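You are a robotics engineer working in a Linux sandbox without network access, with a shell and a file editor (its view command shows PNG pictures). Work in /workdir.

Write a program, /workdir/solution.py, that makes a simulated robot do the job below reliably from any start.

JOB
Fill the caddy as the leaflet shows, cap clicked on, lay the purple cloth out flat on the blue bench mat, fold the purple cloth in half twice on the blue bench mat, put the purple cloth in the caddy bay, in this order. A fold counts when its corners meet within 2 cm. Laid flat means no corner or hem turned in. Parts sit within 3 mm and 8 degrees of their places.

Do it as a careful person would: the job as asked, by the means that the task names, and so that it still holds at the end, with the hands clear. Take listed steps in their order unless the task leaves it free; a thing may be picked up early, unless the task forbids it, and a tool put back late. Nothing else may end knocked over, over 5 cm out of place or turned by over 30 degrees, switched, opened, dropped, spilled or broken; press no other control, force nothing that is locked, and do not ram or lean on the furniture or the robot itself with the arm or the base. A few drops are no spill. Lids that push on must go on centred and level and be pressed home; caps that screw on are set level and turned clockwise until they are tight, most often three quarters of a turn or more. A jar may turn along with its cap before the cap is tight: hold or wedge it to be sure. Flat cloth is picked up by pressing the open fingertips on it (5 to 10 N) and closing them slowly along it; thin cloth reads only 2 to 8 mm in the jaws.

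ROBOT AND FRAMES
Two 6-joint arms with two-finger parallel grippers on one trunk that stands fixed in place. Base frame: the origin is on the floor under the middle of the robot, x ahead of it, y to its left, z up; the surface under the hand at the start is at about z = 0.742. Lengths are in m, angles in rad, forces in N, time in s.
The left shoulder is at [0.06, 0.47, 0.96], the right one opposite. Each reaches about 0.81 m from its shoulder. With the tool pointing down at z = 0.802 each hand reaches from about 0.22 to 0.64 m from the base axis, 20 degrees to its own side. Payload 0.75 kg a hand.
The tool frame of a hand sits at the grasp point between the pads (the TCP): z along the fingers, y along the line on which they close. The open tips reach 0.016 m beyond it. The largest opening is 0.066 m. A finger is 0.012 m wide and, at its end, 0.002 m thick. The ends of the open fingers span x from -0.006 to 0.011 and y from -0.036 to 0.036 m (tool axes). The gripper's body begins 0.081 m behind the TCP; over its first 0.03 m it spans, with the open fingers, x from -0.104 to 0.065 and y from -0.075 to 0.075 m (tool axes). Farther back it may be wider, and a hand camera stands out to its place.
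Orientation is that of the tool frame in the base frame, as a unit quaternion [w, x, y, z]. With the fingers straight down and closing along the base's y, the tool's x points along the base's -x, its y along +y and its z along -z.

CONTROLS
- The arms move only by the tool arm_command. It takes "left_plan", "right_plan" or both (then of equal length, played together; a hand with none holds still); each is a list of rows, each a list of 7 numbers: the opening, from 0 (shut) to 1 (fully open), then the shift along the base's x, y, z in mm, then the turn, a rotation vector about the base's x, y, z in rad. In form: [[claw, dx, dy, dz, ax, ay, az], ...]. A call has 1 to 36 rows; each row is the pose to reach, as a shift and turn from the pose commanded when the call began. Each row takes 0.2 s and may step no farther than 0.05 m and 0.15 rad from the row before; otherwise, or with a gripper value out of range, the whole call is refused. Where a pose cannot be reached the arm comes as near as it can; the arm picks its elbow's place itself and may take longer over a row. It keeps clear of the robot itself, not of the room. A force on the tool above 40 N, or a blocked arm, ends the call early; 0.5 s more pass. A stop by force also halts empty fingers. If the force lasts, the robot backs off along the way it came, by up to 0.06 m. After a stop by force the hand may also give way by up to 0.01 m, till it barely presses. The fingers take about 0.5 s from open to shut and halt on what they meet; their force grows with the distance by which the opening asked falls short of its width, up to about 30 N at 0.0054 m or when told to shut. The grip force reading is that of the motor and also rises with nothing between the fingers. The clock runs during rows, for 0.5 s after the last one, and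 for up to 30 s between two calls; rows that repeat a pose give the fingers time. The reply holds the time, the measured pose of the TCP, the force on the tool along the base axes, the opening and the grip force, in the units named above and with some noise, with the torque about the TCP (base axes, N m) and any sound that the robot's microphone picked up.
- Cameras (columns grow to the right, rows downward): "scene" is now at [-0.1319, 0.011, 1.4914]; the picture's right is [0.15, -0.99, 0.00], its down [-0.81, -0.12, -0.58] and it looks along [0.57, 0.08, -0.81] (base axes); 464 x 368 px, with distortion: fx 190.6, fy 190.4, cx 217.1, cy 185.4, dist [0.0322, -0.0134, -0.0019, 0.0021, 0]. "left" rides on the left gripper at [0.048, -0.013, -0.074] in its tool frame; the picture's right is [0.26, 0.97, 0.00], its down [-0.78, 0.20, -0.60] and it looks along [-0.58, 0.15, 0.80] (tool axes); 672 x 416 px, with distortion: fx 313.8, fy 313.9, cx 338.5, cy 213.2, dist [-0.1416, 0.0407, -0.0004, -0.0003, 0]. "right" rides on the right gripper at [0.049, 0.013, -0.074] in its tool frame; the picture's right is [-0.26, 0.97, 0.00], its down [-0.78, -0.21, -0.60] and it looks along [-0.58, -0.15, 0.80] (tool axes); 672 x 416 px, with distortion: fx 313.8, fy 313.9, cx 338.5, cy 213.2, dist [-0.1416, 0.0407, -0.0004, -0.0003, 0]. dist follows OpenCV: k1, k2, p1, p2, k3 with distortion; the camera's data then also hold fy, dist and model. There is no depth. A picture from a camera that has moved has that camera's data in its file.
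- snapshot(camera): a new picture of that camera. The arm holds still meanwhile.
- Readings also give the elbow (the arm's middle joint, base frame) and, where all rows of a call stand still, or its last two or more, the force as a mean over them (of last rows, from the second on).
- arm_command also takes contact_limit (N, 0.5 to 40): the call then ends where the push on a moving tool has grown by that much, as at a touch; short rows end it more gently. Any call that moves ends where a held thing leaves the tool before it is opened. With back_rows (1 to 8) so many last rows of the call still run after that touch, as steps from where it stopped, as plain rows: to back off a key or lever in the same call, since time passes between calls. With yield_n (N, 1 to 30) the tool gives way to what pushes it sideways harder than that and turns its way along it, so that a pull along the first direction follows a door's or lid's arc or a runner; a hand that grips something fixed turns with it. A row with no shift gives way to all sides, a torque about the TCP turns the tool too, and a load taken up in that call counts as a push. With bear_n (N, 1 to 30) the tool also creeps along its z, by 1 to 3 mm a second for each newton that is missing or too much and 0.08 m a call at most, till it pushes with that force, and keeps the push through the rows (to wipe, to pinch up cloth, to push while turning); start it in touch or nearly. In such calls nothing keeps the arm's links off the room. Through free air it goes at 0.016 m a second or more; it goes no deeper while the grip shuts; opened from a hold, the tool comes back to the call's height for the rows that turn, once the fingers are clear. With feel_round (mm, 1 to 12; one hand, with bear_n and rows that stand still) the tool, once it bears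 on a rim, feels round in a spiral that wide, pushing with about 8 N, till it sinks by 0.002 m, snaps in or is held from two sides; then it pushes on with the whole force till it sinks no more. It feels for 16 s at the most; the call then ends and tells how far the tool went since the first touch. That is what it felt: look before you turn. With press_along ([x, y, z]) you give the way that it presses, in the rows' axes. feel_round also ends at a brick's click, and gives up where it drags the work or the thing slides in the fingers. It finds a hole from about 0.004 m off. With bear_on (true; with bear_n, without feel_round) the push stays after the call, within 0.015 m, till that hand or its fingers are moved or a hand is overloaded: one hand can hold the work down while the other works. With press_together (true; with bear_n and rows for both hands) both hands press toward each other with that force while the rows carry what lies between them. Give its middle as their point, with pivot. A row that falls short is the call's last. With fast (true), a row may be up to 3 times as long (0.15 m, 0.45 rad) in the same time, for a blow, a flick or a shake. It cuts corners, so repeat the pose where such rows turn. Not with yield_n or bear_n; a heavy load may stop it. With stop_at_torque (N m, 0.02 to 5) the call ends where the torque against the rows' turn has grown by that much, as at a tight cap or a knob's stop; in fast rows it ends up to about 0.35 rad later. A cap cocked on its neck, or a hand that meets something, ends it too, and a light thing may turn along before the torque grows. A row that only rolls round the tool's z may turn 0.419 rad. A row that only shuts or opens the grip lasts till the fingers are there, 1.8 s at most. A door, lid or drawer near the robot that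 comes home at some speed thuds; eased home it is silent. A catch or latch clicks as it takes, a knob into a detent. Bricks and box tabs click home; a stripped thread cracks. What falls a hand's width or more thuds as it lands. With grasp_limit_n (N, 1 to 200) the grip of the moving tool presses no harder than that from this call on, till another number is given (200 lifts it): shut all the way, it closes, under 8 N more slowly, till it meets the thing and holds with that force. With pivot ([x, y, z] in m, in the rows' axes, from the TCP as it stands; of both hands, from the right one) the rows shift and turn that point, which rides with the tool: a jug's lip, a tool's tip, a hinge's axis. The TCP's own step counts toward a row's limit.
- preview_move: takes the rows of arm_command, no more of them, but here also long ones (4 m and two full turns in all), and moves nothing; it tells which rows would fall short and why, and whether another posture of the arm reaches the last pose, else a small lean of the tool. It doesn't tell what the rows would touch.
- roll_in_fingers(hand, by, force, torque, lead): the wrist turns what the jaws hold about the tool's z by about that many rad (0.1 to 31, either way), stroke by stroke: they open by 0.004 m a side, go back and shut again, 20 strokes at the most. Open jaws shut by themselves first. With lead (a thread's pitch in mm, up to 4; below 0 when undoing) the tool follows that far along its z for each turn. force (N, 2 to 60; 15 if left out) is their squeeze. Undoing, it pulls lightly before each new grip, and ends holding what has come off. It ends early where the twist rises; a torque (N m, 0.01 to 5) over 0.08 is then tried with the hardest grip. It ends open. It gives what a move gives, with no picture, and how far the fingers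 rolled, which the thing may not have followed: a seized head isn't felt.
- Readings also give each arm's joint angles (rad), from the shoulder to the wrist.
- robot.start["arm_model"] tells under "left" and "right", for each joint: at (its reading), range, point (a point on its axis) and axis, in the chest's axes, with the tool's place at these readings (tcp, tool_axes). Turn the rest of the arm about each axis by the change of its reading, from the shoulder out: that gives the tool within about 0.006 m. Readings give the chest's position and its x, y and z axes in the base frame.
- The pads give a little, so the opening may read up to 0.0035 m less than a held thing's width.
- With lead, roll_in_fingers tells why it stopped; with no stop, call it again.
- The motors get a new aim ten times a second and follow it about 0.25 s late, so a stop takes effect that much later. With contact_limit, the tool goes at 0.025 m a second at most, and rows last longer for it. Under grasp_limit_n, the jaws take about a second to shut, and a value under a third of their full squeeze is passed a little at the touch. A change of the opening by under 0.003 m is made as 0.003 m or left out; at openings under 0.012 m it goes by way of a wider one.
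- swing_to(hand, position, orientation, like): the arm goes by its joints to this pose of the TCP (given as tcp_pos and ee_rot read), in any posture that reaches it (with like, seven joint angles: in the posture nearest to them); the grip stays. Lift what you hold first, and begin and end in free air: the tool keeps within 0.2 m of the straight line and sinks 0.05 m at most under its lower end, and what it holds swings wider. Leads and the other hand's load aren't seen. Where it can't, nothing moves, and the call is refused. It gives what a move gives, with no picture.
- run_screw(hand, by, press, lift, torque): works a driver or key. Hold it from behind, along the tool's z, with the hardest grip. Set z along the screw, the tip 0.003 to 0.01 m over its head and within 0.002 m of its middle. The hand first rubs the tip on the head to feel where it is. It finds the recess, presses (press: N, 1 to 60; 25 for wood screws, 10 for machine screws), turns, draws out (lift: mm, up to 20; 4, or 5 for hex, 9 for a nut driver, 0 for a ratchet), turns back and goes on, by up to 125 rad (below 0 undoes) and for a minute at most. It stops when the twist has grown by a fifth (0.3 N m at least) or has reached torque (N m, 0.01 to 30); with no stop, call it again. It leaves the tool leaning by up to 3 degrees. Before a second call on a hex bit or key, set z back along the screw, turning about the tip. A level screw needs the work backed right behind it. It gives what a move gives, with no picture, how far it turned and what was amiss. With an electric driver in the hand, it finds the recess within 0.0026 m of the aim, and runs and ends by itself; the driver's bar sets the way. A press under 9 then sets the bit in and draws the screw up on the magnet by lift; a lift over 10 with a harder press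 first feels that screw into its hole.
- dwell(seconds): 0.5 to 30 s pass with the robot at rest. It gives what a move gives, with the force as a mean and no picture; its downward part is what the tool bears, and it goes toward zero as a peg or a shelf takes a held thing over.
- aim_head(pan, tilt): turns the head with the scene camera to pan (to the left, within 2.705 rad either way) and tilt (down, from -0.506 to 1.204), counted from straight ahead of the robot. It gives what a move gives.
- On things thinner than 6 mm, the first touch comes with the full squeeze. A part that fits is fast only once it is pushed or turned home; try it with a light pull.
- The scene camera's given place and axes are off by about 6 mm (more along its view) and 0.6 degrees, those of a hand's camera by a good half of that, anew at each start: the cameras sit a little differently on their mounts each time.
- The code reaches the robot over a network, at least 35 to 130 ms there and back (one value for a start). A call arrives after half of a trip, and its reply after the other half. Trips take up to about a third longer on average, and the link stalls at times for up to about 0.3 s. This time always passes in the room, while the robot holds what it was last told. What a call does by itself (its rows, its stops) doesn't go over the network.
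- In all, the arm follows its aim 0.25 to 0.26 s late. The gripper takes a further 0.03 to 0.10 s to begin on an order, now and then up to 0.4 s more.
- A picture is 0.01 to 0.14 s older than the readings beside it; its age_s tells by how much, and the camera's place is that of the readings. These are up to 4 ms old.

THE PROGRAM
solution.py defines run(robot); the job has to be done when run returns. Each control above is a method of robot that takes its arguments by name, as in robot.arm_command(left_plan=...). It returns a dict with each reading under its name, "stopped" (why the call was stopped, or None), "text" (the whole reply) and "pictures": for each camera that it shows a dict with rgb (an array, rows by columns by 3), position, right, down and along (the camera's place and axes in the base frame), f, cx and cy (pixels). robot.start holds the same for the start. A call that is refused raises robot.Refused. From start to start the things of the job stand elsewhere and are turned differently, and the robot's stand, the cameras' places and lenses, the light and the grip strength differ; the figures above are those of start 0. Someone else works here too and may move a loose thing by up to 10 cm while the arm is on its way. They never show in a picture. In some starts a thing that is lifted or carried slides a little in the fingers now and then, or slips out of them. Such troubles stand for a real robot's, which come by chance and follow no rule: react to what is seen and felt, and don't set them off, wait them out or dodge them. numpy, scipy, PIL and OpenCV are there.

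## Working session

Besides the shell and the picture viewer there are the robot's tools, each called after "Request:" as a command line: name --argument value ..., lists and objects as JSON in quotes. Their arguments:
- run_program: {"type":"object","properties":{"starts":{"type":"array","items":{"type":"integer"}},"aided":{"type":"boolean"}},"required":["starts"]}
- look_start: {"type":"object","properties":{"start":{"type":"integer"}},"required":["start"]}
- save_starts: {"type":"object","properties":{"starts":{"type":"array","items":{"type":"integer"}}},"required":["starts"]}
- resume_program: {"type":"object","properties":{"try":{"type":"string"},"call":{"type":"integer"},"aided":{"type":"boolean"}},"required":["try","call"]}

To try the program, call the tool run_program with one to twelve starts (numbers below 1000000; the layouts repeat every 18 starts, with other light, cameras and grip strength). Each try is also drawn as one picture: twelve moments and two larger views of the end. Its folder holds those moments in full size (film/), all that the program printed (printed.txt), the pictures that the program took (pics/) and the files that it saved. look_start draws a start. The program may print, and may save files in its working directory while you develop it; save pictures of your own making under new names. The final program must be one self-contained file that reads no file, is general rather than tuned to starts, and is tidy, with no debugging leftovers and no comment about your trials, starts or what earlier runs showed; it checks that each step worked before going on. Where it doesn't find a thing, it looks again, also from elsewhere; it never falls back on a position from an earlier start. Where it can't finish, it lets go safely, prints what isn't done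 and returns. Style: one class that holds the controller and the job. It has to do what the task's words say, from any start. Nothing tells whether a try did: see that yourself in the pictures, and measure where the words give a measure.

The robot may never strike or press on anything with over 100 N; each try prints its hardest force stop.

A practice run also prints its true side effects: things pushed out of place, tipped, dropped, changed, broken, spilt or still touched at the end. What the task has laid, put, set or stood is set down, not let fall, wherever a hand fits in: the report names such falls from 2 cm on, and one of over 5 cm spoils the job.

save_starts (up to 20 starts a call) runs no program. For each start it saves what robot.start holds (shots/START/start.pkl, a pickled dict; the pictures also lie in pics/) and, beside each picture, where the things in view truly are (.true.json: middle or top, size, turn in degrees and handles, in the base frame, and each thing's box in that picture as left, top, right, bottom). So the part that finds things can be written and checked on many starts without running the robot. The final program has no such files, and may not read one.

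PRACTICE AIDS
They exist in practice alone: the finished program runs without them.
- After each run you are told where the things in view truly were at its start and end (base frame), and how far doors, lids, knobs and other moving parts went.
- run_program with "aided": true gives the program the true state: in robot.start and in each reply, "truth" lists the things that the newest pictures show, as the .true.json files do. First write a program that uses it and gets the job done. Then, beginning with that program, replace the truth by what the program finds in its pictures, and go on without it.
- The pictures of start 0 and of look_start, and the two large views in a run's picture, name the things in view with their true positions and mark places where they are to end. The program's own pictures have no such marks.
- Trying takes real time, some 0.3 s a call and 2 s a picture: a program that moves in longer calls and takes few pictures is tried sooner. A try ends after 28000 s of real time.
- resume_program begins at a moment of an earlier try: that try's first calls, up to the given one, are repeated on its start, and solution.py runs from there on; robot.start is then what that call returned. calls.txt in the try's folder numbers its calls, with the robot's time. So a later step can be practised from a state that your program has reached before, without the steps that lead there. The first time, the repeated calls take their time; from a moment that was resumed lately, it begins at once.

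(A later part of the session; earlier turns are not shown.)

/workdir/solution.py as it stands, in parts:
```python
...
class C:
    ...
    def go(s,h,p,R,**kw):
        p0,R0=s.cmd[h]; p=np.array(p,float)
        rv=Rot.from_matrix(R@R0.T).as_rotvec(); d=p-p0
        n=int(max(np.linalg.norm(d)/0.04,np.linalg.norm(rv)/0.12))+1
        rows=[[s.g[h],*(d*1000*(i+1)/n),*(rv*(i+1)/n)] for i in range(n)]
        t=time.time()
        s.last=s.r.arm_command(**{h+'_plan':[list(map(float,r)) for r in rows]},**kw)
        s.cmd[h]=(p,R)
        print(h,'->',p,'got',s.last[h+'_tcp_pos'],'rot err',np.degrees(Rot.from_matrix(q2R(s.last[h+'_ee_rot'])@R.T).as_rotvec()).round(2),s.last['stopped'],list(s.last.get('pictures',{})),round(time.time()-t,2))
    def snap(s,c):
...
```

```bash
cd /workdir; ls -R runs/002_start16; head -c 1500 runs/002_start16/printed.txt; cat runs/002_start16/calls.txt
```

```text
runs/002_start16:
calls.txt
film
film.png
log.pkl
pics
printed.txt
solution.py

runs/002_start16/film:
00_0s.png
01_0s.png
02_5s.png
03_5s.png
04_5s.png
05_12s.png
06_12s.png
07_13s.png
08_13s.png
09_13s.png
10_13s.png
11_13s.png

runs/002_start16/pics:
000_left.json
000_left.png
000_right.json
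000_right.png
000_scene.json
000_scene.png
003_left.json
003_left.png
006_left.json
006_left.png
008_left.json
008_left.png
010_left.json
010_left.png
013_right.json
013_right.png
015_right.json
015_right.png
016_scene.json
016_scene.png
['Refused', '__class__', '__delattr__', '__dict__', '__dir__', '__doc__', '__eq__', '__firstlineno__', '__format__', '__ge__', '__getattr__', '__getattribute__', '__getstate__', '__gt__', '__hash__', '__init__', '__init_subclass__', '__le__', '__lt__', '__module__', '__ne__', '__new__', '__reduce__', '__reduce_ex__', '__repr__', '__setattr__', '__sizeof__', '__static_attributes__', '__str__', '__subclasshook__', '__weakref__', '_answer', '_n', 'start']
[{'name': 'screen cleaner bottle', 'centre': [0.549, -0.109, 0.791], 'size': [0.03, 0.03, 0.098], 'yaw': -117.0, 'tilt': 0, 'foot_top_z': [0.742, 0.84]}, {'name': 'swab tube', 'centre': [0.661, -0.3, 0.784], 'size': [0.024, 0.024, 0.084], 'yaw': -77.0, 'tilt': 0, 'foot_top_z': [0.742, 0.826]}, {'name': 'dust brush', 'centre': [0.616, -0.318, 0.793], 'size': [0.018, 0.018, 0.103], 'yaw': -96.0, 'tilt': 0, 'foot_top_z': [0.742, 0.845]}, {'name': 'spray cap', 'centre': [0.627, -0.242, 0.756], 'size': [0.025, 0.025, 0.028], 'yaw': -105.0, 'tilt': 0, 'foot_top_z': [0.742, 0.77]}, {'name': 'purple cloth', 'centre': [0.49, 0.391, 0.756], 'corners': [[0.454, 0.267, 0.747], [0.509, 0.267, 0.741], [0.608, 0.421, 0.741], [0.448, 0.481, 0.749]], 'top_z': 0.796, 'own_corners': [[0.51, 0.469, 0.746], [0.453, 0.399, 0.741], [0.454, 0.267, 0.747], [0.608, 0.421, 0.741]], 'lies_open': 0.28}, {'name': 'blue bench mat', 'top': [0.555, -0.1, 0.742], 'size': [0.68, 0.58], 'yaw': -90.0}, {'name': 'caddy bay', 'top': [0.401, -0.285, 0.746], 'size': [1 2.4 s arm_command
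2 3.9 s arm_command
3 4.0 s snapshot
4 5.4 s arm_command
5 5.5 s snapshot
6 6.6 s arm_command
7 6.7 s snapshot
8 9.7 s arm_command
9 9.7 s snapshot
10 11.9 s arm_command
11 11.9 s snapshot
12 13.3 s arm_command
13 13.4 s snapshot
14 13.4 s snapshot
```

View /workdir/runs/002_start16/film.png

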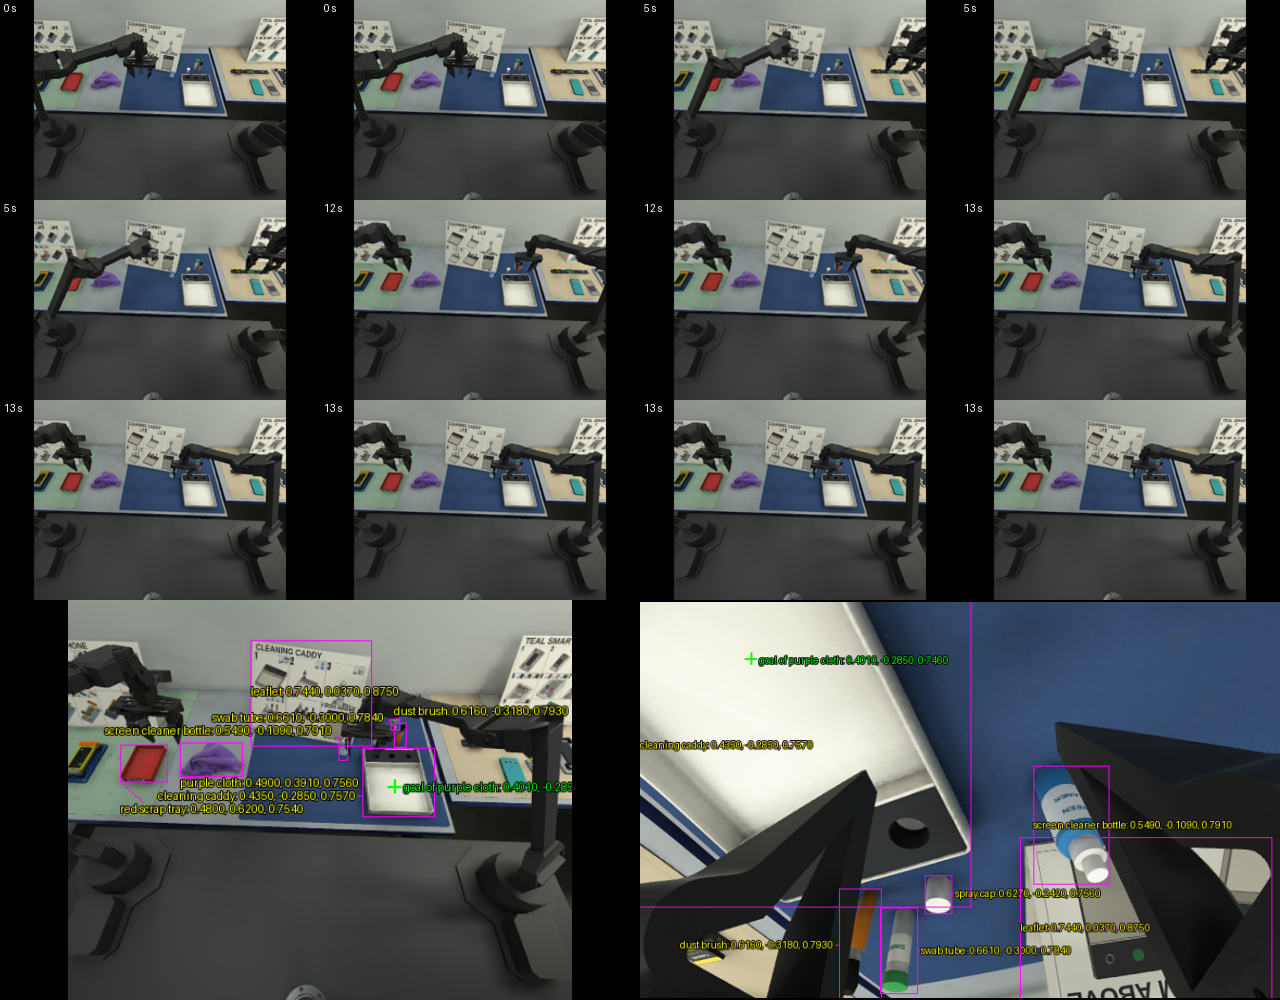

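```bash
cd /workdir; python3 -c "
import cv2,numpy as np
d='runs/002_start16/pics/'
ims=[cv2.rotate(cv2.imread(d+n+'.png'),cv2.ROTATE_180) for n in ['003_left','006_left','008_left','010_left','013_right','015_right']]
ims=[cv2.resize(i,None,fx=1.4,fy=1.4,interpolation=cv2.INTER_CUBIC) for i in ims]
cv2.imwrite('pics/a.png',np.vstack([np.hstack(ims[j*2:j*2+2]) for j in range(3)]))
"
```

```text
(no output)
```

View /workdir/pics/a.png

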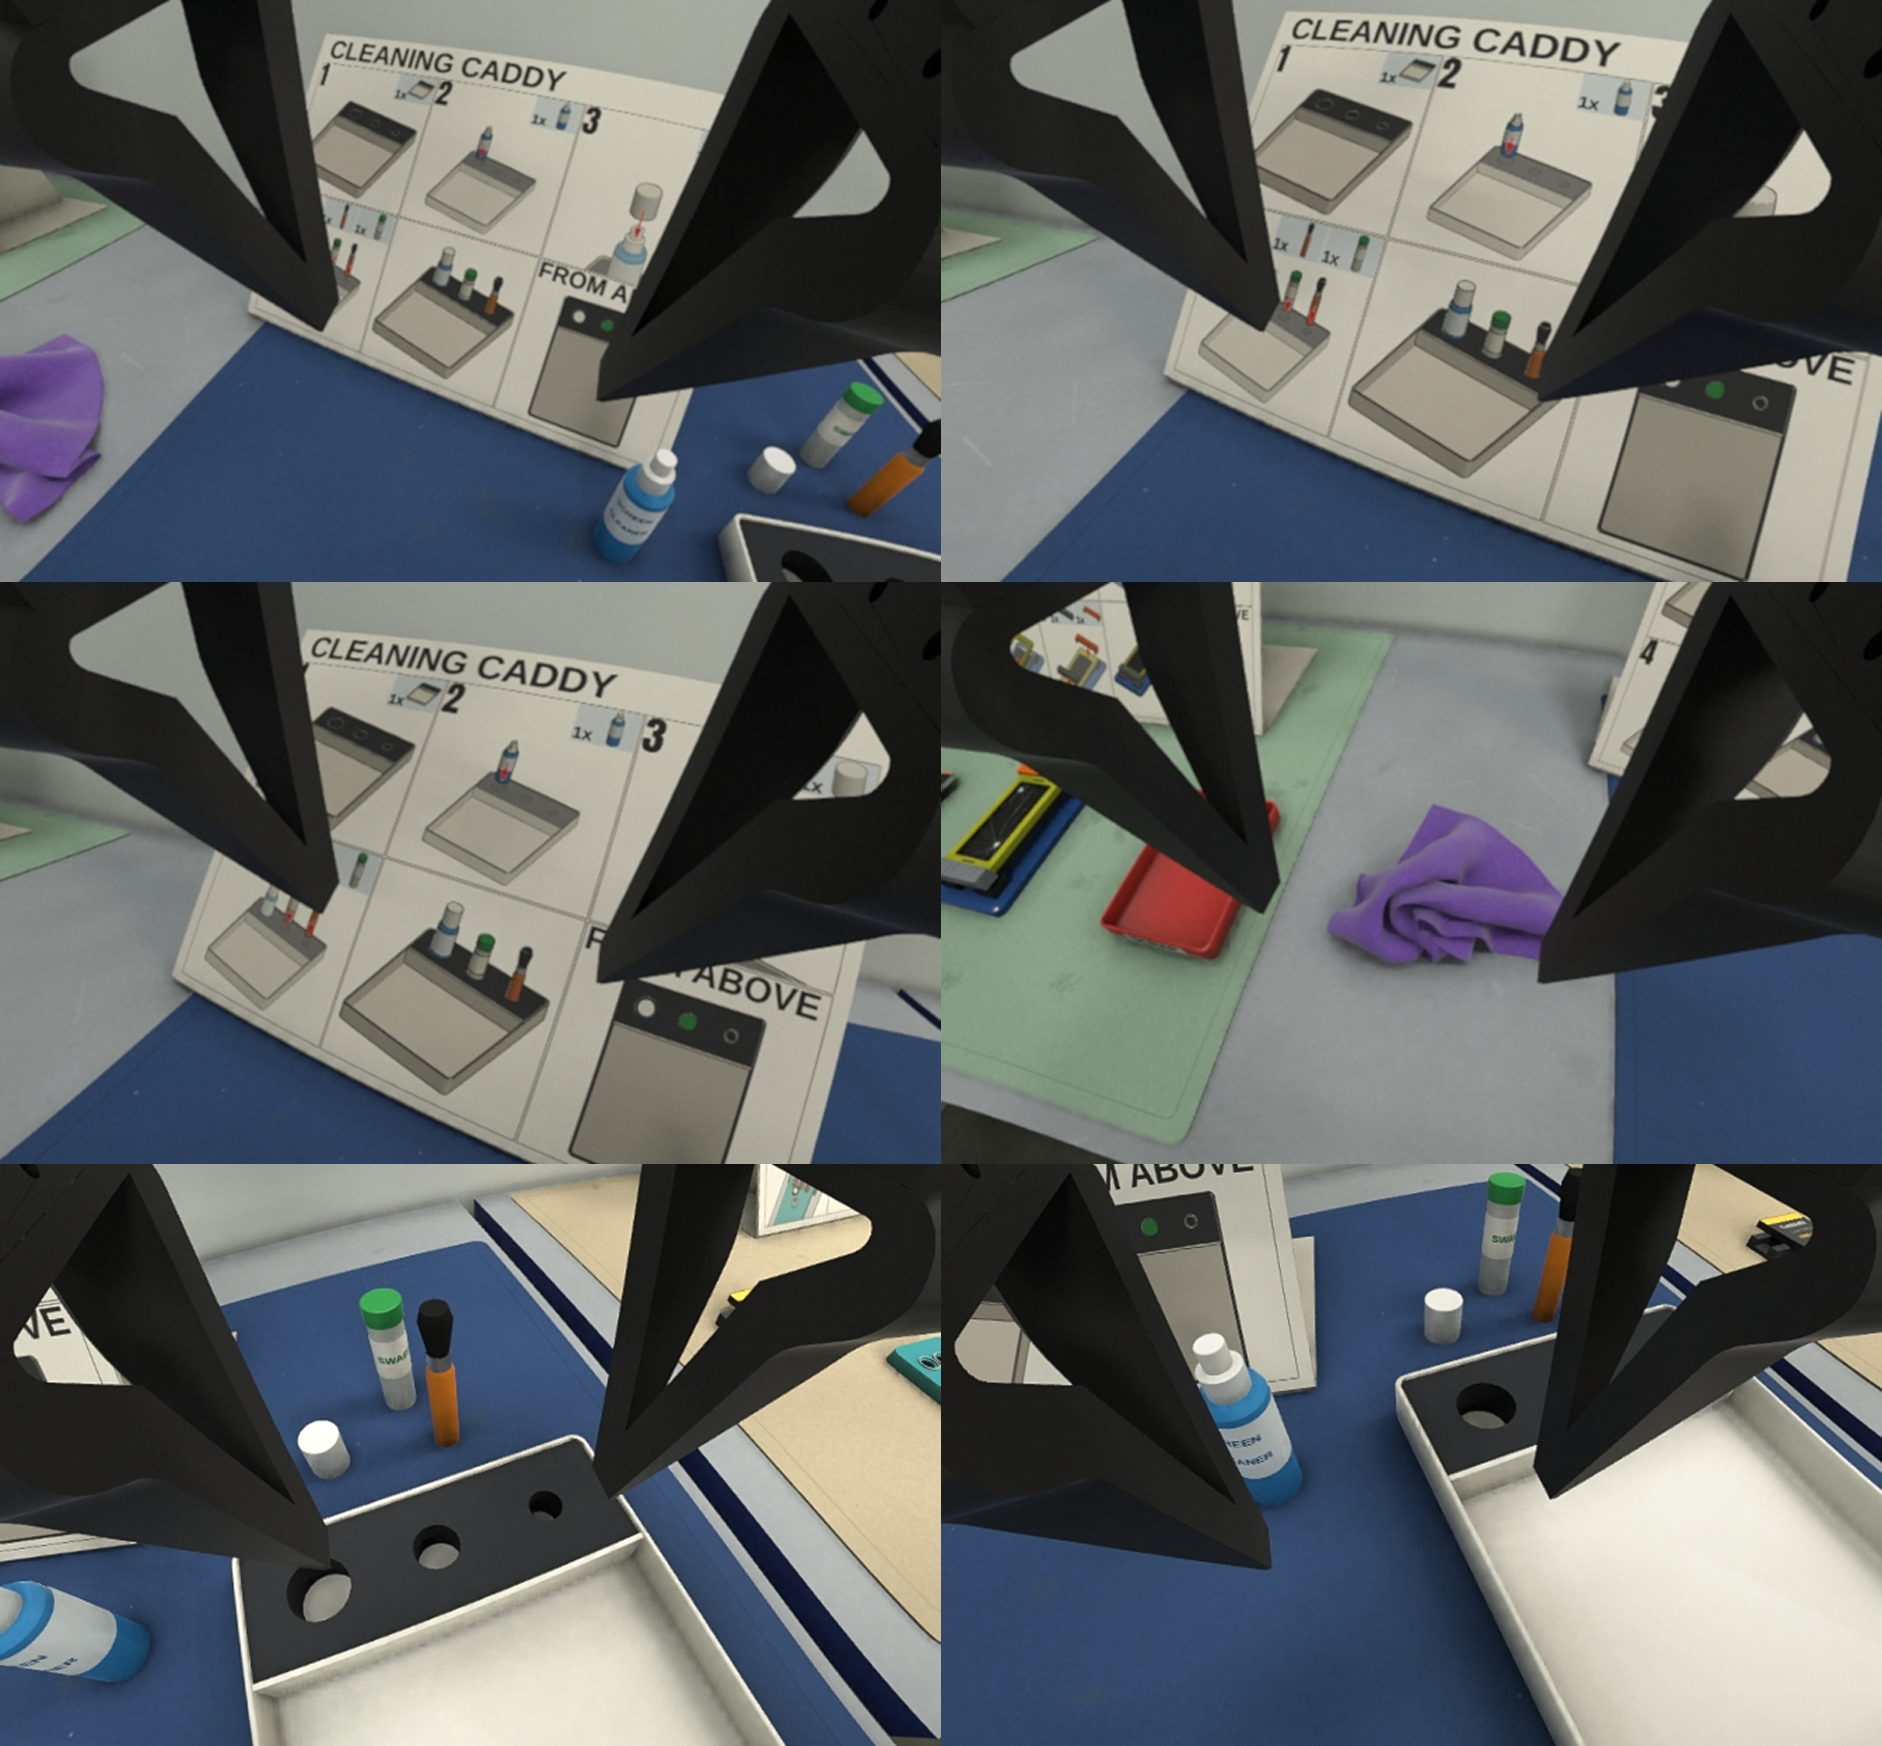

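```bash
cd /workdir; df -h . | tail -1; mkdir -p dev; cat > dev/base.py <<'EOF'
import numpy as np, cv2, pickle, time
from scipy.spatial.transform import Rotation as Rot
np.set_printoptions(precision=4,suppress=True,linewidth=200)
def q2R(q): return Rot.from_quat([q[1],q[2],q[3],q[0]]).as_matrix()
def rv2R(v): return Rot.from_rotvec(v).as_matrix()
def R2rv(R): return Rot.from_matrix(R).as_rotvec()
DOWN=np.diag([-1.,1,-1])
def ori(yaw=0,tilt=0):
    return rv2R([0,0,yaw])@rv2R([0,-tilt,0])@DOWN
class Rec:
    def __init__(s,robot):
        s.robot=robot; s.log=[('start',{},robot.start)]; s.start=robot.start; s.Refused=robot.Refused
    def __getattr__(s,name):
        def f(**kw):
            t=time.time()
            r=getattr(s.robot,name)(**kw); r['wall']=time.time()-t
            s.log.append((name,kw,r)); return r
        return f
    def save(s): pickle.dump(s.log,open('log.pkl','wb'))
class C:
    def __init__(s,robot):
        s.r=Rec(robot); s.last=robot.start
        if 'left_tcp_pos' not in s.last: s.last=s.r.dwell(seconds=0.5)
        s.g={h:(1. if s.last[h+'_finger_gap']>0.06 else 0.) for h in('left','right')}
        s.truth=robot.start.get('truth')
    def pose(s,h): return np.array(s.last[h+'_tcp_pos']),q2R(s.last[h+'_ee_rot'])
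    def extra(s):
        keys=('clock','left_','right_','chest','head pan')
        return ' | '.join(l for l in s.last['text'].split('\n') if not l.startswith(keys) and 'joints allow' not in l)
    def rep(s,h,tag=''):
        L=s.last
        print(f"#{len(s.r.log)-1} t={L['clock']} {tag} {h} p={L[h+'_tcp_pos']} F={L[h+'_contact_force']} gap={L[h+'_finger_gap']} gf={L[h+'_finger_force']} stop={L['stopped']} wall={L['wall']:.1f} {s.extra()}")
    def rows(s,h,p,R,step=0.04,n=None):
        p0,R0=s.pose(h); p=np.array(p,float)
        rv=R2rv(R@R0.T) if R is not None else np.zeros(3); d=p-p0
        n=n or int(max(np.linalg.norm(d)/step,np.linalg.norm(rv)/0.12))+1
        return [[float(x) for x in [s.g[h],*(d*1000*(i+1)/n),*(rv*(i+1)/n)]] for i in range(n)]
    def go(s,h,p,R=None,step=0.04,**kw):
        s.last=s.r.arm_command(**{h+'_plan':s.rows(h,p,R,step)},**kw)
        e=np.degrees(R2rv(s.pose(h)[1]@R.T)).round(1) if R is not None else ''
        s.rep(h,f'go {np.array(p)} err {((s.pose(h)[0]-p)*1000).round(1)} {e}')
    def go2(s,pl,Rl,pr,Rr,step=0.04,**kw):
        n=max(len(s.rows('left',pl,Rl,step)),len(s.rows('right',pr,Rr,step)))
        s.last=s.r.arm_command(left_plan=s.rows('left',pl,Rl,n=n),right_plan=s.rows('right',pr,Rr,n=n),**kw)
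        s.rep('left','go2');s.rep('right','go2')
    def cmd(s,h,rows,**kw):
        rows=[[float(x) for x in r] for r in rows]
        s.g[h]=rows[-1][0]
        s.last=s.r.arm_command(**{h+'_plan':rows},**kw); s.rep(h,'cmd')
    def grip(s,h,g,**kw): s.cmd(h,[[g,0,0,0,0,0,0]],**kw)
    def snap(s,c):
        r=s.r.snapshot(camera=c); s.truth=r.get('truth'); print(f'#{len(s.r.log)-1} snap',c)
        return r['pictures'][c]
    def thing(s,name):
        for t in s.truth or []:
            if t['name']==name: return t
    def cloth(s):
        t=s.thing('purple cloth')
        if t: print('   cloth',t.get('own_corners'),'open',t.get('lies_open'),{k:v for k,v in t.items() if k not in('name','own_corners','lies_open','box','corners')})
        return t
def run(robot):
    c=C(robot)
    try: main(c)
    finally: c.r.save()
EOF
cat > dev/view.py <<'EOF'
import sys,pickle,cv2,numpy as np,glob
def load(run):
    d=sorted(glob.glob(f'/workdir/runs/{int(run):03d}_*'))[0]
    return pickle.load(open(d+'/log.pkl','rb'))
def rgb(p):
    a=p['rgb']
    if isinstance(a,bytes): a=cv2.imdecode(np.frombuffer(a,np.uint8),1)[:,:,::-1].copy()
    return a
def sheet(ims,cols,out,w=None):
    H=max(i.shape[0] for i in ims);W=max(i.shape[1] for i in ims)
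    rows=(len(ims)+cols-1)//cols
    S=np.zeros((rows*H,cols*W,3),np.uint8)
    for k,i in enumerate(ims):
        S[k//cols*H:k//cols*H+i.shape[0],k%cols*W:k%cols*W+i.shape[1]]=i
    if w: S=cv2.resize(S,None,fx=w/S.shape[1],fy=w/S.shape[1],interpolation=cv2.INTER_AREA if w<S.shape[1] else cv2.INTER_CUBIC)
    cv2.imwrite(out,S)
if __name__=='__main__':
    log=load(sys.argv[1]); sel=sys.argv[2] if len(sys.argv)>2 else 'all'
    cols=int(sys.argv[3]) if len(sys.argv)>3 else 4
    w=int(sys.argv[4]) if len(sys.argv)>4 else 1800
    ims=[]
    for k,(n,kw,r) in enumerate(log):
        if k==0: continue
        for c,p in r.get('pictures',{}).items():
            ok=sel=='all' or sel==c
            for part in sel.split(','):
                if part[0].isdigit():
                    a=part.split('-'); ok|=int(a[0])<=k<=int(a[-1])
            if not ok: continue
            im=rgb(p)[:,:,::-1].copy()
            if c!='scene': im=cv2.rotate(im,cv2.ROTATE_180)
            else: im=cv2.resize(im[20:260,40:428],(672,416),interpolation=cv2.INTER_CUBIC)
            cv2.putText(im,f'{k} {c}',(5,25),0,0.9,(0,255,255),2)
            ims.append(im)
    sheet(ims,cols,'/workdir/pics/a.png',w)
EOF
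cat > dev/e1.py <<'EOF'
def main(c):
    t=c.cloth()
    k=np.array(t['own_corners'][3]); cen=np.array(t['centre'])
    d=cen-k; d[2]=0; d/=np.linalg.norm(d)
    p=k+d*0.03
    c.go('left',[0.4,0.3,0.95],DOWN)
    yaw=np.arctan2(-d[1],-d[0])
    R=ori(yaw)
    c.g['left']=0.55
    c.go('left',[p[0],p[1],0.83],R)
    c.snap('left')
    c.go('left',[p[0],p[1],0.78],R)
    c.snap('left')
    c.go('left',[p[0],p[1],0.745],R,contact_limit=5)
    c.snap('left')
    c.cmd('left',[[0.55,0,0,0,0,0,0]]*4,bear_n=7)
    c.snap('left')
    c.cmd('left',[[g,0,0,0,0,0,0] for g in np.linspace(0.55,0,8)]+[[0]*7]*2,bear_n=7)
    c.snap('left'); c.cloth()
    c.go('left',[p[0],p[1],0.80],R,step=0.02)
    c.snap('left'); c.cloth()
    c.go('left',[0.5,0.33,1.0],R,step=0.03)
    c.snap('left'); c.cloth()
    c.snap('scene'); c.cloth()
    c.go('left',[0.42,0.25,1.2],ori(0,0.3),step=0.03)
    c.snap('left'); c.cloth()
    c.snap('scene'); c.cloth()
    c.r.dwell(seconds=2)
    c.snap('scene'); c.cloth()
    c.go('right',[0.36,-0.15,1.0],ori(1.4,0.8))
    c.snap('right'); c.cloth()
EOF
cat dev/base.py dev/e1.py > solution.py
```

```text
/dev/vda        252G  1.4G   80G   2% /
```

Request:
run_program --starts '[16]' --aided true

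```text
start 16: the program ran to its end; ended at 29 s after 23 calls; force stops 0; side effects: cc cloth is still touched; picture: runs/003_start16/film.png
truly, at the start (base frame, m): screen cleaner bottle middle [0.549, -0.109, 0.791], turned -117.0 degrees; swab tube middle [0.661, -0.3, 0.784], turned -77.0 degrees; dust brush middle [0.616, -0.318, 0.793], turned -96.0 degrees; spray cap middle [0.627, -0.242, 0.756], turned -105.0 degrees; purple cloth middle [0.49, 0.391, 0.756], its own corners [[0.51, 0.469, 0.746], [0.453, 0.399, 0.741], [0.454, 0.267, 0.747], [0.608, 0.421, 0.741]], 28% lying open; blue bench mat top [0.555, -0.1, 0.742], turned -90.0 degrees; caddy bay top [0.401, -0.285, 0.746], turned -90.0 degrees; back cover middle [0.485, -0.705, 0.748], turned -95.0 degrees; phone frame middle [0.485, -0.805, 0.745], turned -86.0 degrees; main board middle [0.63, -0.705, 0.756], turned -90.0 degrees; leaflet middle [0.744, 0.037, 0.875], turned -103.0 degrees; charging board middle [0.63, -0.795, 0.756], turned -90.0 degrees; board rest middle [0.63, -0.705, 0.747], turned -90.0 degrees; slim battery middle [0.63, -0.615, 0.756], turned -90.0 degrees
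truly, at the end (base frame, m): screen cleaner bottle middle [0.549, -0.109, 0.791], turned -117.0 degrees; swab tube middle [0.661, -0.3, 0.784], turned -77.0 degrees; spray cap middle [0.627, -0.242, 0.756], turned -105.0 degrees; purple cloth middle [0.405, 0.246, 1.024], its own corners [[0.426, 0.231, 0.969], [0.354, 0.261, 0.846], [0.439, 0.251, 0.935], [0.449, 0.258, 1.181]], 17% lying open; blue bench mat top [0.555, -0.1, 0.742], turned -90.0 degrees; caddy bay top [0.401, -0.285, 0.746], turned -90.0 degrees; cleaning caddy middle [0.435, -0.285, 0.757], turned -90.0 degrees
 on the row's line, as far along as the tool got wall=3.1 stopped in row 1 (left hand): the force on the tool changed by as much as was asked; the commanded pose now lies on the row's line, as far along as the tool got
#7 snap left
#8 t=8.4 cmd left p=[0.5836, 0.4139, 0.7576] F=[-3.9, 0.0, 9.0] gap=0.0359 gf=0.1 stop=None wall=2.3 
#9 snap left
#10 t=16.3 cmd left p=[0.5861, 0.4141, 0.7576] F=[-1.4, 0.0, 8.5] gap=0.0023 gf=4.6 stop=None wall=12.8 
#11 snap left
   cloth [[0.519, 0.458, 0.747], [0.453, 0.399, 0.741], [0.461, 0.261, 0.741], [0.608, 0.428, 0.747]] open 0.28 {'centre': [0.494, 0.391, 0.756], 'top_z': 0.795}
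#12 t=17.5 go [0.5789 0.4136 0.8   ] err [ -4.    1.6 -19.5] [ 0.3  1.6 -0.1] left p=[0.5749, 0.4152, 0.7805] F=[5.3, -0.7, -1.9] gap=0.0021 gf=4.5 stop=None wall=2.6 
#13 snap left
   cloth [[0.518, 0.459, 0.748], [0.453, 0.399, 0.741], [0.461, 0.261, 0.741], [0.589, 0.429, 0.744]] open 0.26 {'centre': [0.492, 0.39, 0.757], 'top_z': 0.796}
#14 t=19.9 go [0.5  0.33 1.  ] err [ 4.2 -0.1 -1.1] [0.3 0.6 0.1] left p=[0.5042, 0.3299, 0.9989] F=[-0.5, 0.5, -2.0] gap=0.0021 gf=4.3 stop=None wall=5.4 
#15 snap left
   cloth [[0.502, 0.332, 0.762], [0.453, 0.402, 0.741], [0.439, 0.22, 0.749], [0.519, 0.345, 0.966]] open 0.15 {'centre': [0.48, 0.334, 0.83], 'top_z': 0.994}
#16 snap scene
   cloth [[0.503, 0.332, 0.762], [0.453, 0.402, 0.741], [0.447, 0.213, 0.75], [0.519, 0.345, 0.965]] open 0.15 {'centre': [0.481, 0.334, 0.83], 'top_z': 0.994}
#17 t=22.2 go [0.42 0.25 1.2 ] err [ 4.  -0.2  8.7] [-0.5 -0.6  0.3] left p=[0.424, 0.2498, 1.2087] F=[-2.6, 1.9, -3.5] gap=0.0021 gf=4.0 stop=None wall=3.9 
#18 snap left
   cloth [[0.426, 0.221, 0.969], [0.338, 0.249, 0.848], [0.432, 0.246, 0.934], [0.449, 0.259, 1.181]] open 0.17 {'centre': [0.4, 0.243, 1.023], 'top_z': 1.203}
#19 snap scene
   cloth [[0.419, 0.223, 0.969], [0.336, 0.245, 0.848], [0.43, 0.248, 0.933], [0.449, 0.259, 1.181]] open 0.17 {'centre': [0.398, 0.242, 1.024], 'top_z': 1.203}
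#21 snap scene
   cloth [[0.425, 0.232, 0.968], [0.355, 0.257, 0.846], [0.438, 0.252, 0.934], [0.449, 0.258, 1.18]] open 0.17 {'centre': [0.405, 0.246, 1.024], 'top_z': 1.204}
#22 t=28.6 go [ 0.36 -0.15  1.  ] err [-2.3 -7.3 -3.6] [-0.4  0.6 -0.9] right p=[0.3577, -0.1573, 0.9964] F=[-3.1, -1.1, 0.2] gap=0.0659 gf=0.0 stop=None wall=5.6 
#23 snap right
   cloth [[0.426, 0.231, 0.969], [0.354, 0.261, 0.846], [0.439, 0.251, 0.935], [0.449, 0.258, 1.181]] open 0.17 {'centre': [0.405, 0.246, 1.024], 'top_z': 1.204}
```

```bash
cd /workdir; head -12 runs/003_start16/printed.txt | cut -c1-400; python3 dev/view.py 3 all 4 1900
```

```text
   cloth [[0.51, 0.469, 0.746], [0.453, 0.399, 0.741], [0.454, 0.267, 0.747], [0.608, 0.421, 0.741]] open 0.28 {'centre': [0.49, 0.391, 0.756], 'top_z': 0.796}
#1 t=1.8 go [0.4  0.3  0.95] err [-0.4 -2.8  1.7] [-0.2  0.5  0. ] left p=[0.3996, 0.2972, 0.9517] F=[3.2, -0.9, -0.3] gap=0.0659 gf=0.2 stop=None wall=2.0 
#2 t=3.8 go [0.5789 0.4136 0.83  ] err [-6.4 -1.4 -2.1] [-0.6 -0.2  0.1] left p=[0.5725, 0.4122, 0.8279] F=[-4.5, 0.7, 0.7] gap=0.0359 gf=0.1 stop=None wall=1.9 
#3 snap left
#4 t=4.8 go [0.5789 0.4136 0.78  ] err [0.7 0.3 0.6] [ 0.1  0.1 -0.4] left p=[0.5796, 0.4139, 0.7806] F=[-5.4, 0.7, 0.7] gap=0.0359 gf=0.1 stop=None wall=1.0 
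#5 snap left
#6 t=7.0 go [0.5789 0.4136 0.745 ] err [ 2.2  0.4 12.6] [ 0.  -0.2 -0.3] left p=[0.5811, 0.414, 0.7576] F=[-1.6, 0.2, 2.2] gap=0.0359 gf=0.1 stop=stopped in row 1 (left hand): the force on the tool changed by as much as was asked; the commanded pose now lies on the row's line, as far along as the tool got wall=3.1 stopped in row 1 (left hand): the force on the tool changed by as much as was asked;
#7 snap left
#8 t=8.4 cmd left p=[0.5836, 0.4139, 0.7576] F=[-3.9, 0.0, 9.0] gap=0.0359 gf=0.1 stop=None wall=2.3 
#9 snap left
#10 t=16.3 cmd left p=[0.5861, 0.4141, 0.7576] F=[-1.4, 0.0, 8.5] gap=0.0023 gf=4.6 stop=None wall=12.8 
#11 snap left
```

View /workdir/pics/a.png

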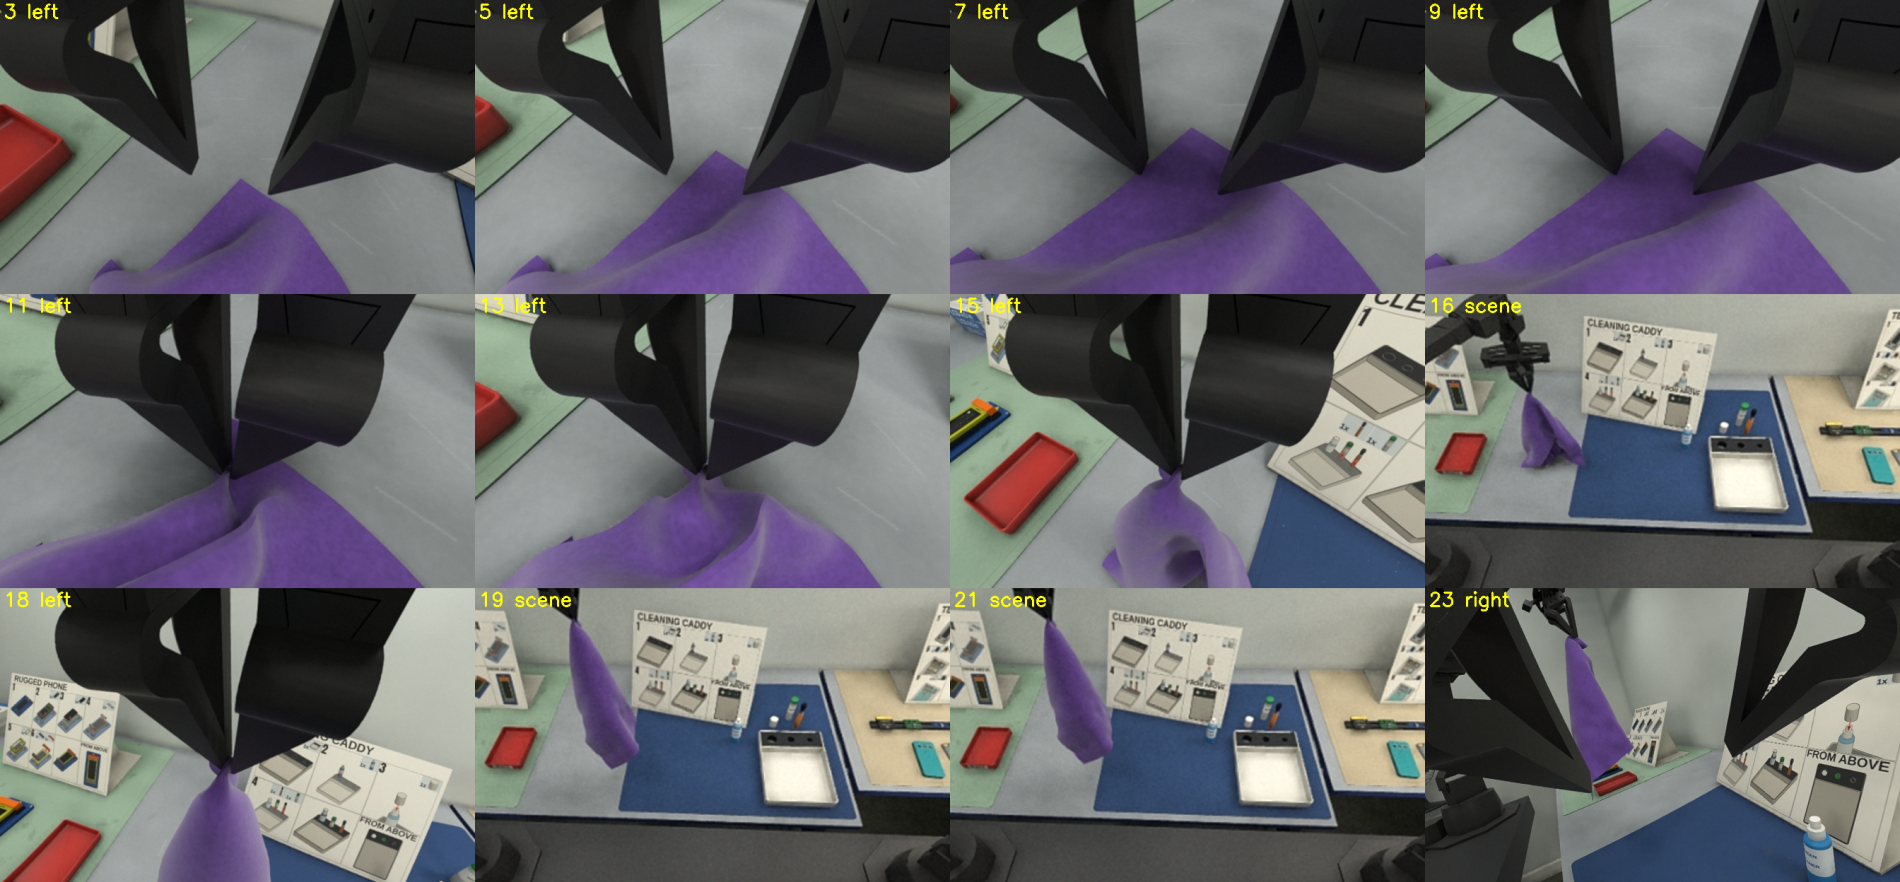

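```bash
cd /workdir; cat > dev/kin.py <<'EOF'
import numpy as np
from scipy.spatial.transform import Rotation as Rot
def rv2R(v): return Rot.from_rotvec(v).as_matrix()
def R2rv(R): return Rot.from_matrix(R).as_rotvec()
class Arm:
    def __init__(s,start,h):
        m=start['arm_model'][h]; J=[0,1,3,4,5,6]
        s.J=J; s.at=np.array(m['at'])[J]; s.pt=np.array(m['point'])[J]+start['chest position']; s.ax=np.array(m['axis'])[J]
        s.ax/=np.linalg.norm(s.ax,axis=1)[:,None]
        s.tcp=np.array(m['tcp'])+start['chest position']; s.R=Rot.from_matrix(np.array(m['tool_axes']).T).as_matrix(); s.range=np.array(m['range'])[J]
    def fk(s,q,full=False):
        R=np.eye(3);t=np.zeros(3);P=[];A=[]
        for i in range(6):
            P.append(R@s.pt[i]+t);A.append(R@s.ax[i])
            Ri=rv2R(s.ax[i]*(q[i]-s.at[i]))
            t=t+R@(s.pt[i]-Ri@s.pt[i]);R=R@Ri
        if full: return R@s.tcp+t,R@s.R,np.array(P),np.array(A)
        return R@s.tcp+t,R@s.R
    def jac(s,q):
        p,R,P,A=s.fk(q,True)
        return p,R,np.vstack([np.cross(A,p-P).T,A.T])
    def ik(s,p,R,q=None):
        q=s.at.copy() if q is None else q.copy()
        for i in range(60):
            p0,R0,J=s.jac(q); e=np.r_[p-p0,R2rv(R@R0.T)]
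            dq=np.linalg.solve(J.T@J+1e-4*np.eye(6),J.T@e); dq*=min(1,0.3/np.abs(dq).max())
            q=np.clip(q+dq,s.range[:,0],s.range[:,1])
            if np.abs(e).max()<1e-5: break
        return q,np.linalg.norm(e[:3])+0.1*np.linalg.norm(e[3:])
EOF
python3 - <<'EOF'
import sys; sys.path.insert(0,'/workdir/dev')
from kin import *; from view import load
np.set_printoptions(precision=4,suppress=True,linewidth=200)
log=load(2)+load(3)[1:]
st=log[0][2] if isinstance(log[0],tuple) else None
EOF
python3 - <<'EOF'
import sys; sys.path.insert(0,'/workdir/dev')
from kin import *; from view import load
from base import q2R
np.set_printoptions(precision=4,suppress=True,linewidth=200)
log=load(3); st=log[0][2]
for h in('left','right'):
    A=Arm(st,h)
    for n,kw,r in log:
        if h+'_joint angles' in r and (n=='start' or h+'_plan' in kw):
            q=np.array(r[h+'_joint angles'])[A.J]; p,R=A.fk(q)
            print(h,q,((p-r[h+'_tcp_pos'])*1000).round(1),np.degrees(R2rv(R@q2R(r[h+'_ee_rot']).T)).round(2))
    p,R,P,Ax=A.fk(np.zeros(6),True); print(p,R,P,Ax,sep='\n')
last=None
for n,kw,r in log:
    if 'left_tcp_pos' in r: last=r
    for c,p in r.get('pictures',{}).items():
        if c!='scene':
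            R=q2R(last[c+'_ee_rot']); print(c,R.T@(p['position']-last[c+'_tcp_pos']),R.T@p['right'],R.T@p['down'],R.T@p['along'])
EOF
```

```text
left [0.934 0.429 1.211 0.002 1.524 0.929] [-0.2 -0.1  0.4] [-0.19  0.01 -0.  ]
left [0.466 0.133 1.772 0.009 1.244 0.463] [-0.   0.3 -0.3] [-0.02  0.09  0.04]
left [0.108 0.71  1.276 0.012 1.152 0.353] [0.4 0.1 0.1] [-0.08 -0.   -0.  ]
left [0.108 0.813 1.253 0.    1.079 0.351] [-0.3 -0.   0.1] [-0.07  0.02  0.07]
left [ 0.108  0.857  1.251 -0.002  1.03   0.351] [ 0.3 -0.   0.6] [ 0.06 -0.04 -0.1 ]
left [ 0.108  0.859  1.251 -0.002  1.018  0.351] [-0.2 -0.1 -0.4] [ 0.03  0.09 -0.1 ]
left [0.106 0.864 1.239 0.    1.021 0.354] [-0.1  0.1  0. ] [-0.11 -0.01  0.  ]
left [0.106 0.815 1.25  0.    1.107 0.354] [-0.4  0.2  0. ] [-0.06  0.03  0.12]
left [0.305 0.387 1.239 0.    1.527 0.557] [0.1 0.4 0.2] [-0.06 -0.04  0.12]
left [ 0.625  0.201  0.82  -0.182  1.859  0.555] [ 0.3  0.3 -0.1] [ 0.07  0.05 -0.01]
[0.1195 0.4702 1.7597]
[[ 1.      0.0009 -0.0009]
 [-0.0009  1.      0.0001]
 [ 0.0009 -0.0001  1.    ]]
[[0.0601 0.4701 0.912 ]
 [0.0601 0.4701 0.96  ]
 [0.1197 0.4701 1.26  ]
 [0.1197 0.4702 1.46  ]
 [0.1196 0.4701 1.5599]
 [0.1196 0.4701 1.6648]]
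[[ 0.      0.     -1.    ]
 [ 0.0001  1.      0.    ]
 [ 0.0001  1.      0.    ]
 [ 0.     -0.0001 -1.    ]
 [ 0.0001  1.     -0.0001]
 [ 0.0001 -0.0001 -1.    ]]
right [-0.82   0.031  1.592 -0.003  1.548 -0.817] [-0.1  0.3 -0.1] [0.09 0.08 0.02]
right [ 0.567 -0.031  2.03   0.869  0.752 -1.354] [0.1 0.5 0.1] [-0.04 -0.03  0.02]
[ 0.1196 -0.4698  1.7598]
[[ 1.     -0.0008 -0.0008]
 [ 0.0008  1.      0.    ]
 [ 0.0008 -0.      1.    ]]
[[ 0.0601 -0.4699  0.9119]
 [ 0.0601 -0.4699  0.96  ]
 [ 0.1197 -0.4699  1.26  ]
 [ 0.1197 -0.4699  1.46  ]
 [ 0.1196 -0.4699  1.56  ]
 [ 0.1196 -0.4699  1.6647]]
[[ 0.      0.      1.    ]
 [-0.      1.      0.    ]
 [-0.      1.      0.    ]
 [-0.      0.      1.    ]
 [-0.0001  1.      0.    ]
 [ 0.      0.      1.    ]]
right [ 0.0488  0.0128 -0.0739] [-0.2564  0.9665  0.0006] [-0.7758 -0.2053 -0.5967] [-0.5766 -0.1535  0.8025]
left [ 0.0477 -0.0129 -0.0745] [0.2553 0.9669 0.0027] [-0.7755  0.2064 -0.5965] [-0.5773  0.1503  0.8025]
left [ 0.0474 -0.0129 -0.0743] [0.2548 0.967  0.0023] [-0.7765  0.2061 -0.5955] [-0.5762  0.15    0.8033]
left [ 0.0482 -0.0127 -0.0745] [0.2558 0.9667 0.0027] [-0.7752  0.2067 -0.5969] [-0.5776  0.1506  0.8022]
left [ 0.0479 -0.0127 -0.0745] [0.2546 0.9671 0.0004] [-0.7763  0.2046 -0.5962] [-0.5767  0.1513  0.8028]
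left [ 0.0482 -0.013  -0.0746] [0.2546 0.967  0.0018] [-0.7759  0.2054 -0.5966] [-0.5772  0.1506  0.8026]
left [ 0.0483 -0.0129 -0.0746] [0.254  0.9672 0.003 ] [-0.7758  0.2057 -0.5964] [-0.5775  0.1491  0.8027]
left [ 0.0482 -0.013  -0.0749] [0.256  0.9666 0.0026] [-0.7752  0.2068 -0.5971] [-0.5777  0.1508  0.8022]
left [ 0.048  -0.013  -0.0746] [0.2562 0.9666 0.0021] [-0.7756  0.2069 -0.5964] [-0.5769  0.1512  0.8027]
left [ 0.0478 -0.0128 -0.0745] [0.2546 0.967  0.0009] [-0.7757  0.2047 -0.597 ] [-0.5775  0.1514  0.8023]
right [ 0.048   0.0128 -0.0735] [-0.2565  0.9666  0.0028] [-0.7761 -0.2041 -0.5967] [-0.5762 -0.1552  0.8025]
```

```bash
cd /workdir; cat > dev/e2.py <<'EOF'
def main(c):
    rng=np.random.default_rng(1)
    mat=np.array(c.thing('blue bench mat')['top']); cad=mat+[-0.12,-0.185,0.02]
    A={h:Arm(c.r.start,h) for h in('left','right')}
    c.go('left',[0.3,0.4,1.05],DOWN)
    c.go('right',[0.33,-0.55,1.05],DOWN)
    c.snap('scene')
    for h,N in(('right',26),('left',14)):
        k=0
        while k<N:
            yaw=rng.uniform(-0.7,0.9) if h=='right' else rng.uniform(-1.3,0.2); tilt=rng.uniform(-0.4,0.6)
            R=rv2R(rng.normal(0,0.08,3))@ori(yaw,tilt)
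            look=R@[-0.58,0,0.8]; tgt=cad+np.r_[rng.normal(0,0.04,2),0]+([0.04,0,0] if h=='right' else [0,0.15,0])
            z=rng.uniform(0.88,1.02)
            if look[2]>-0.35: continue
            cam=tgt+look*(z+0.07-tgt[2])/look[2]; p=cam-R@[0.048,0,-0.074]
            if p[0]<0.26 or p[0]>mat[0]-0.02 or p[2]<0.88 or (p[0]<0.3 and p[2]<0.96): continue
            if p[1]>cad[1]+0.1 and p[0]>mat[0]-0.1: continue
            q,e=A[h].ik(p,R,np.array(c.last[h+'_joint angles'])[A[h].J])
            if e>1e-3 or q[2]<0.5: continue
            if k%4==3: c.g[h]=float(rng.choice([0,0.3,0.5,0.75]))
            else: c.g[h]=1.
            c.go(h,p,R); c.snap(h); k+=1
        c.go(h,[0.33,-0.55 if h=='right' else 0.4,1.05],DOWN)
EOF
cat dev/base.py dev/kin.py dev/e2.py > solution.py
```

```text
(no output)
```

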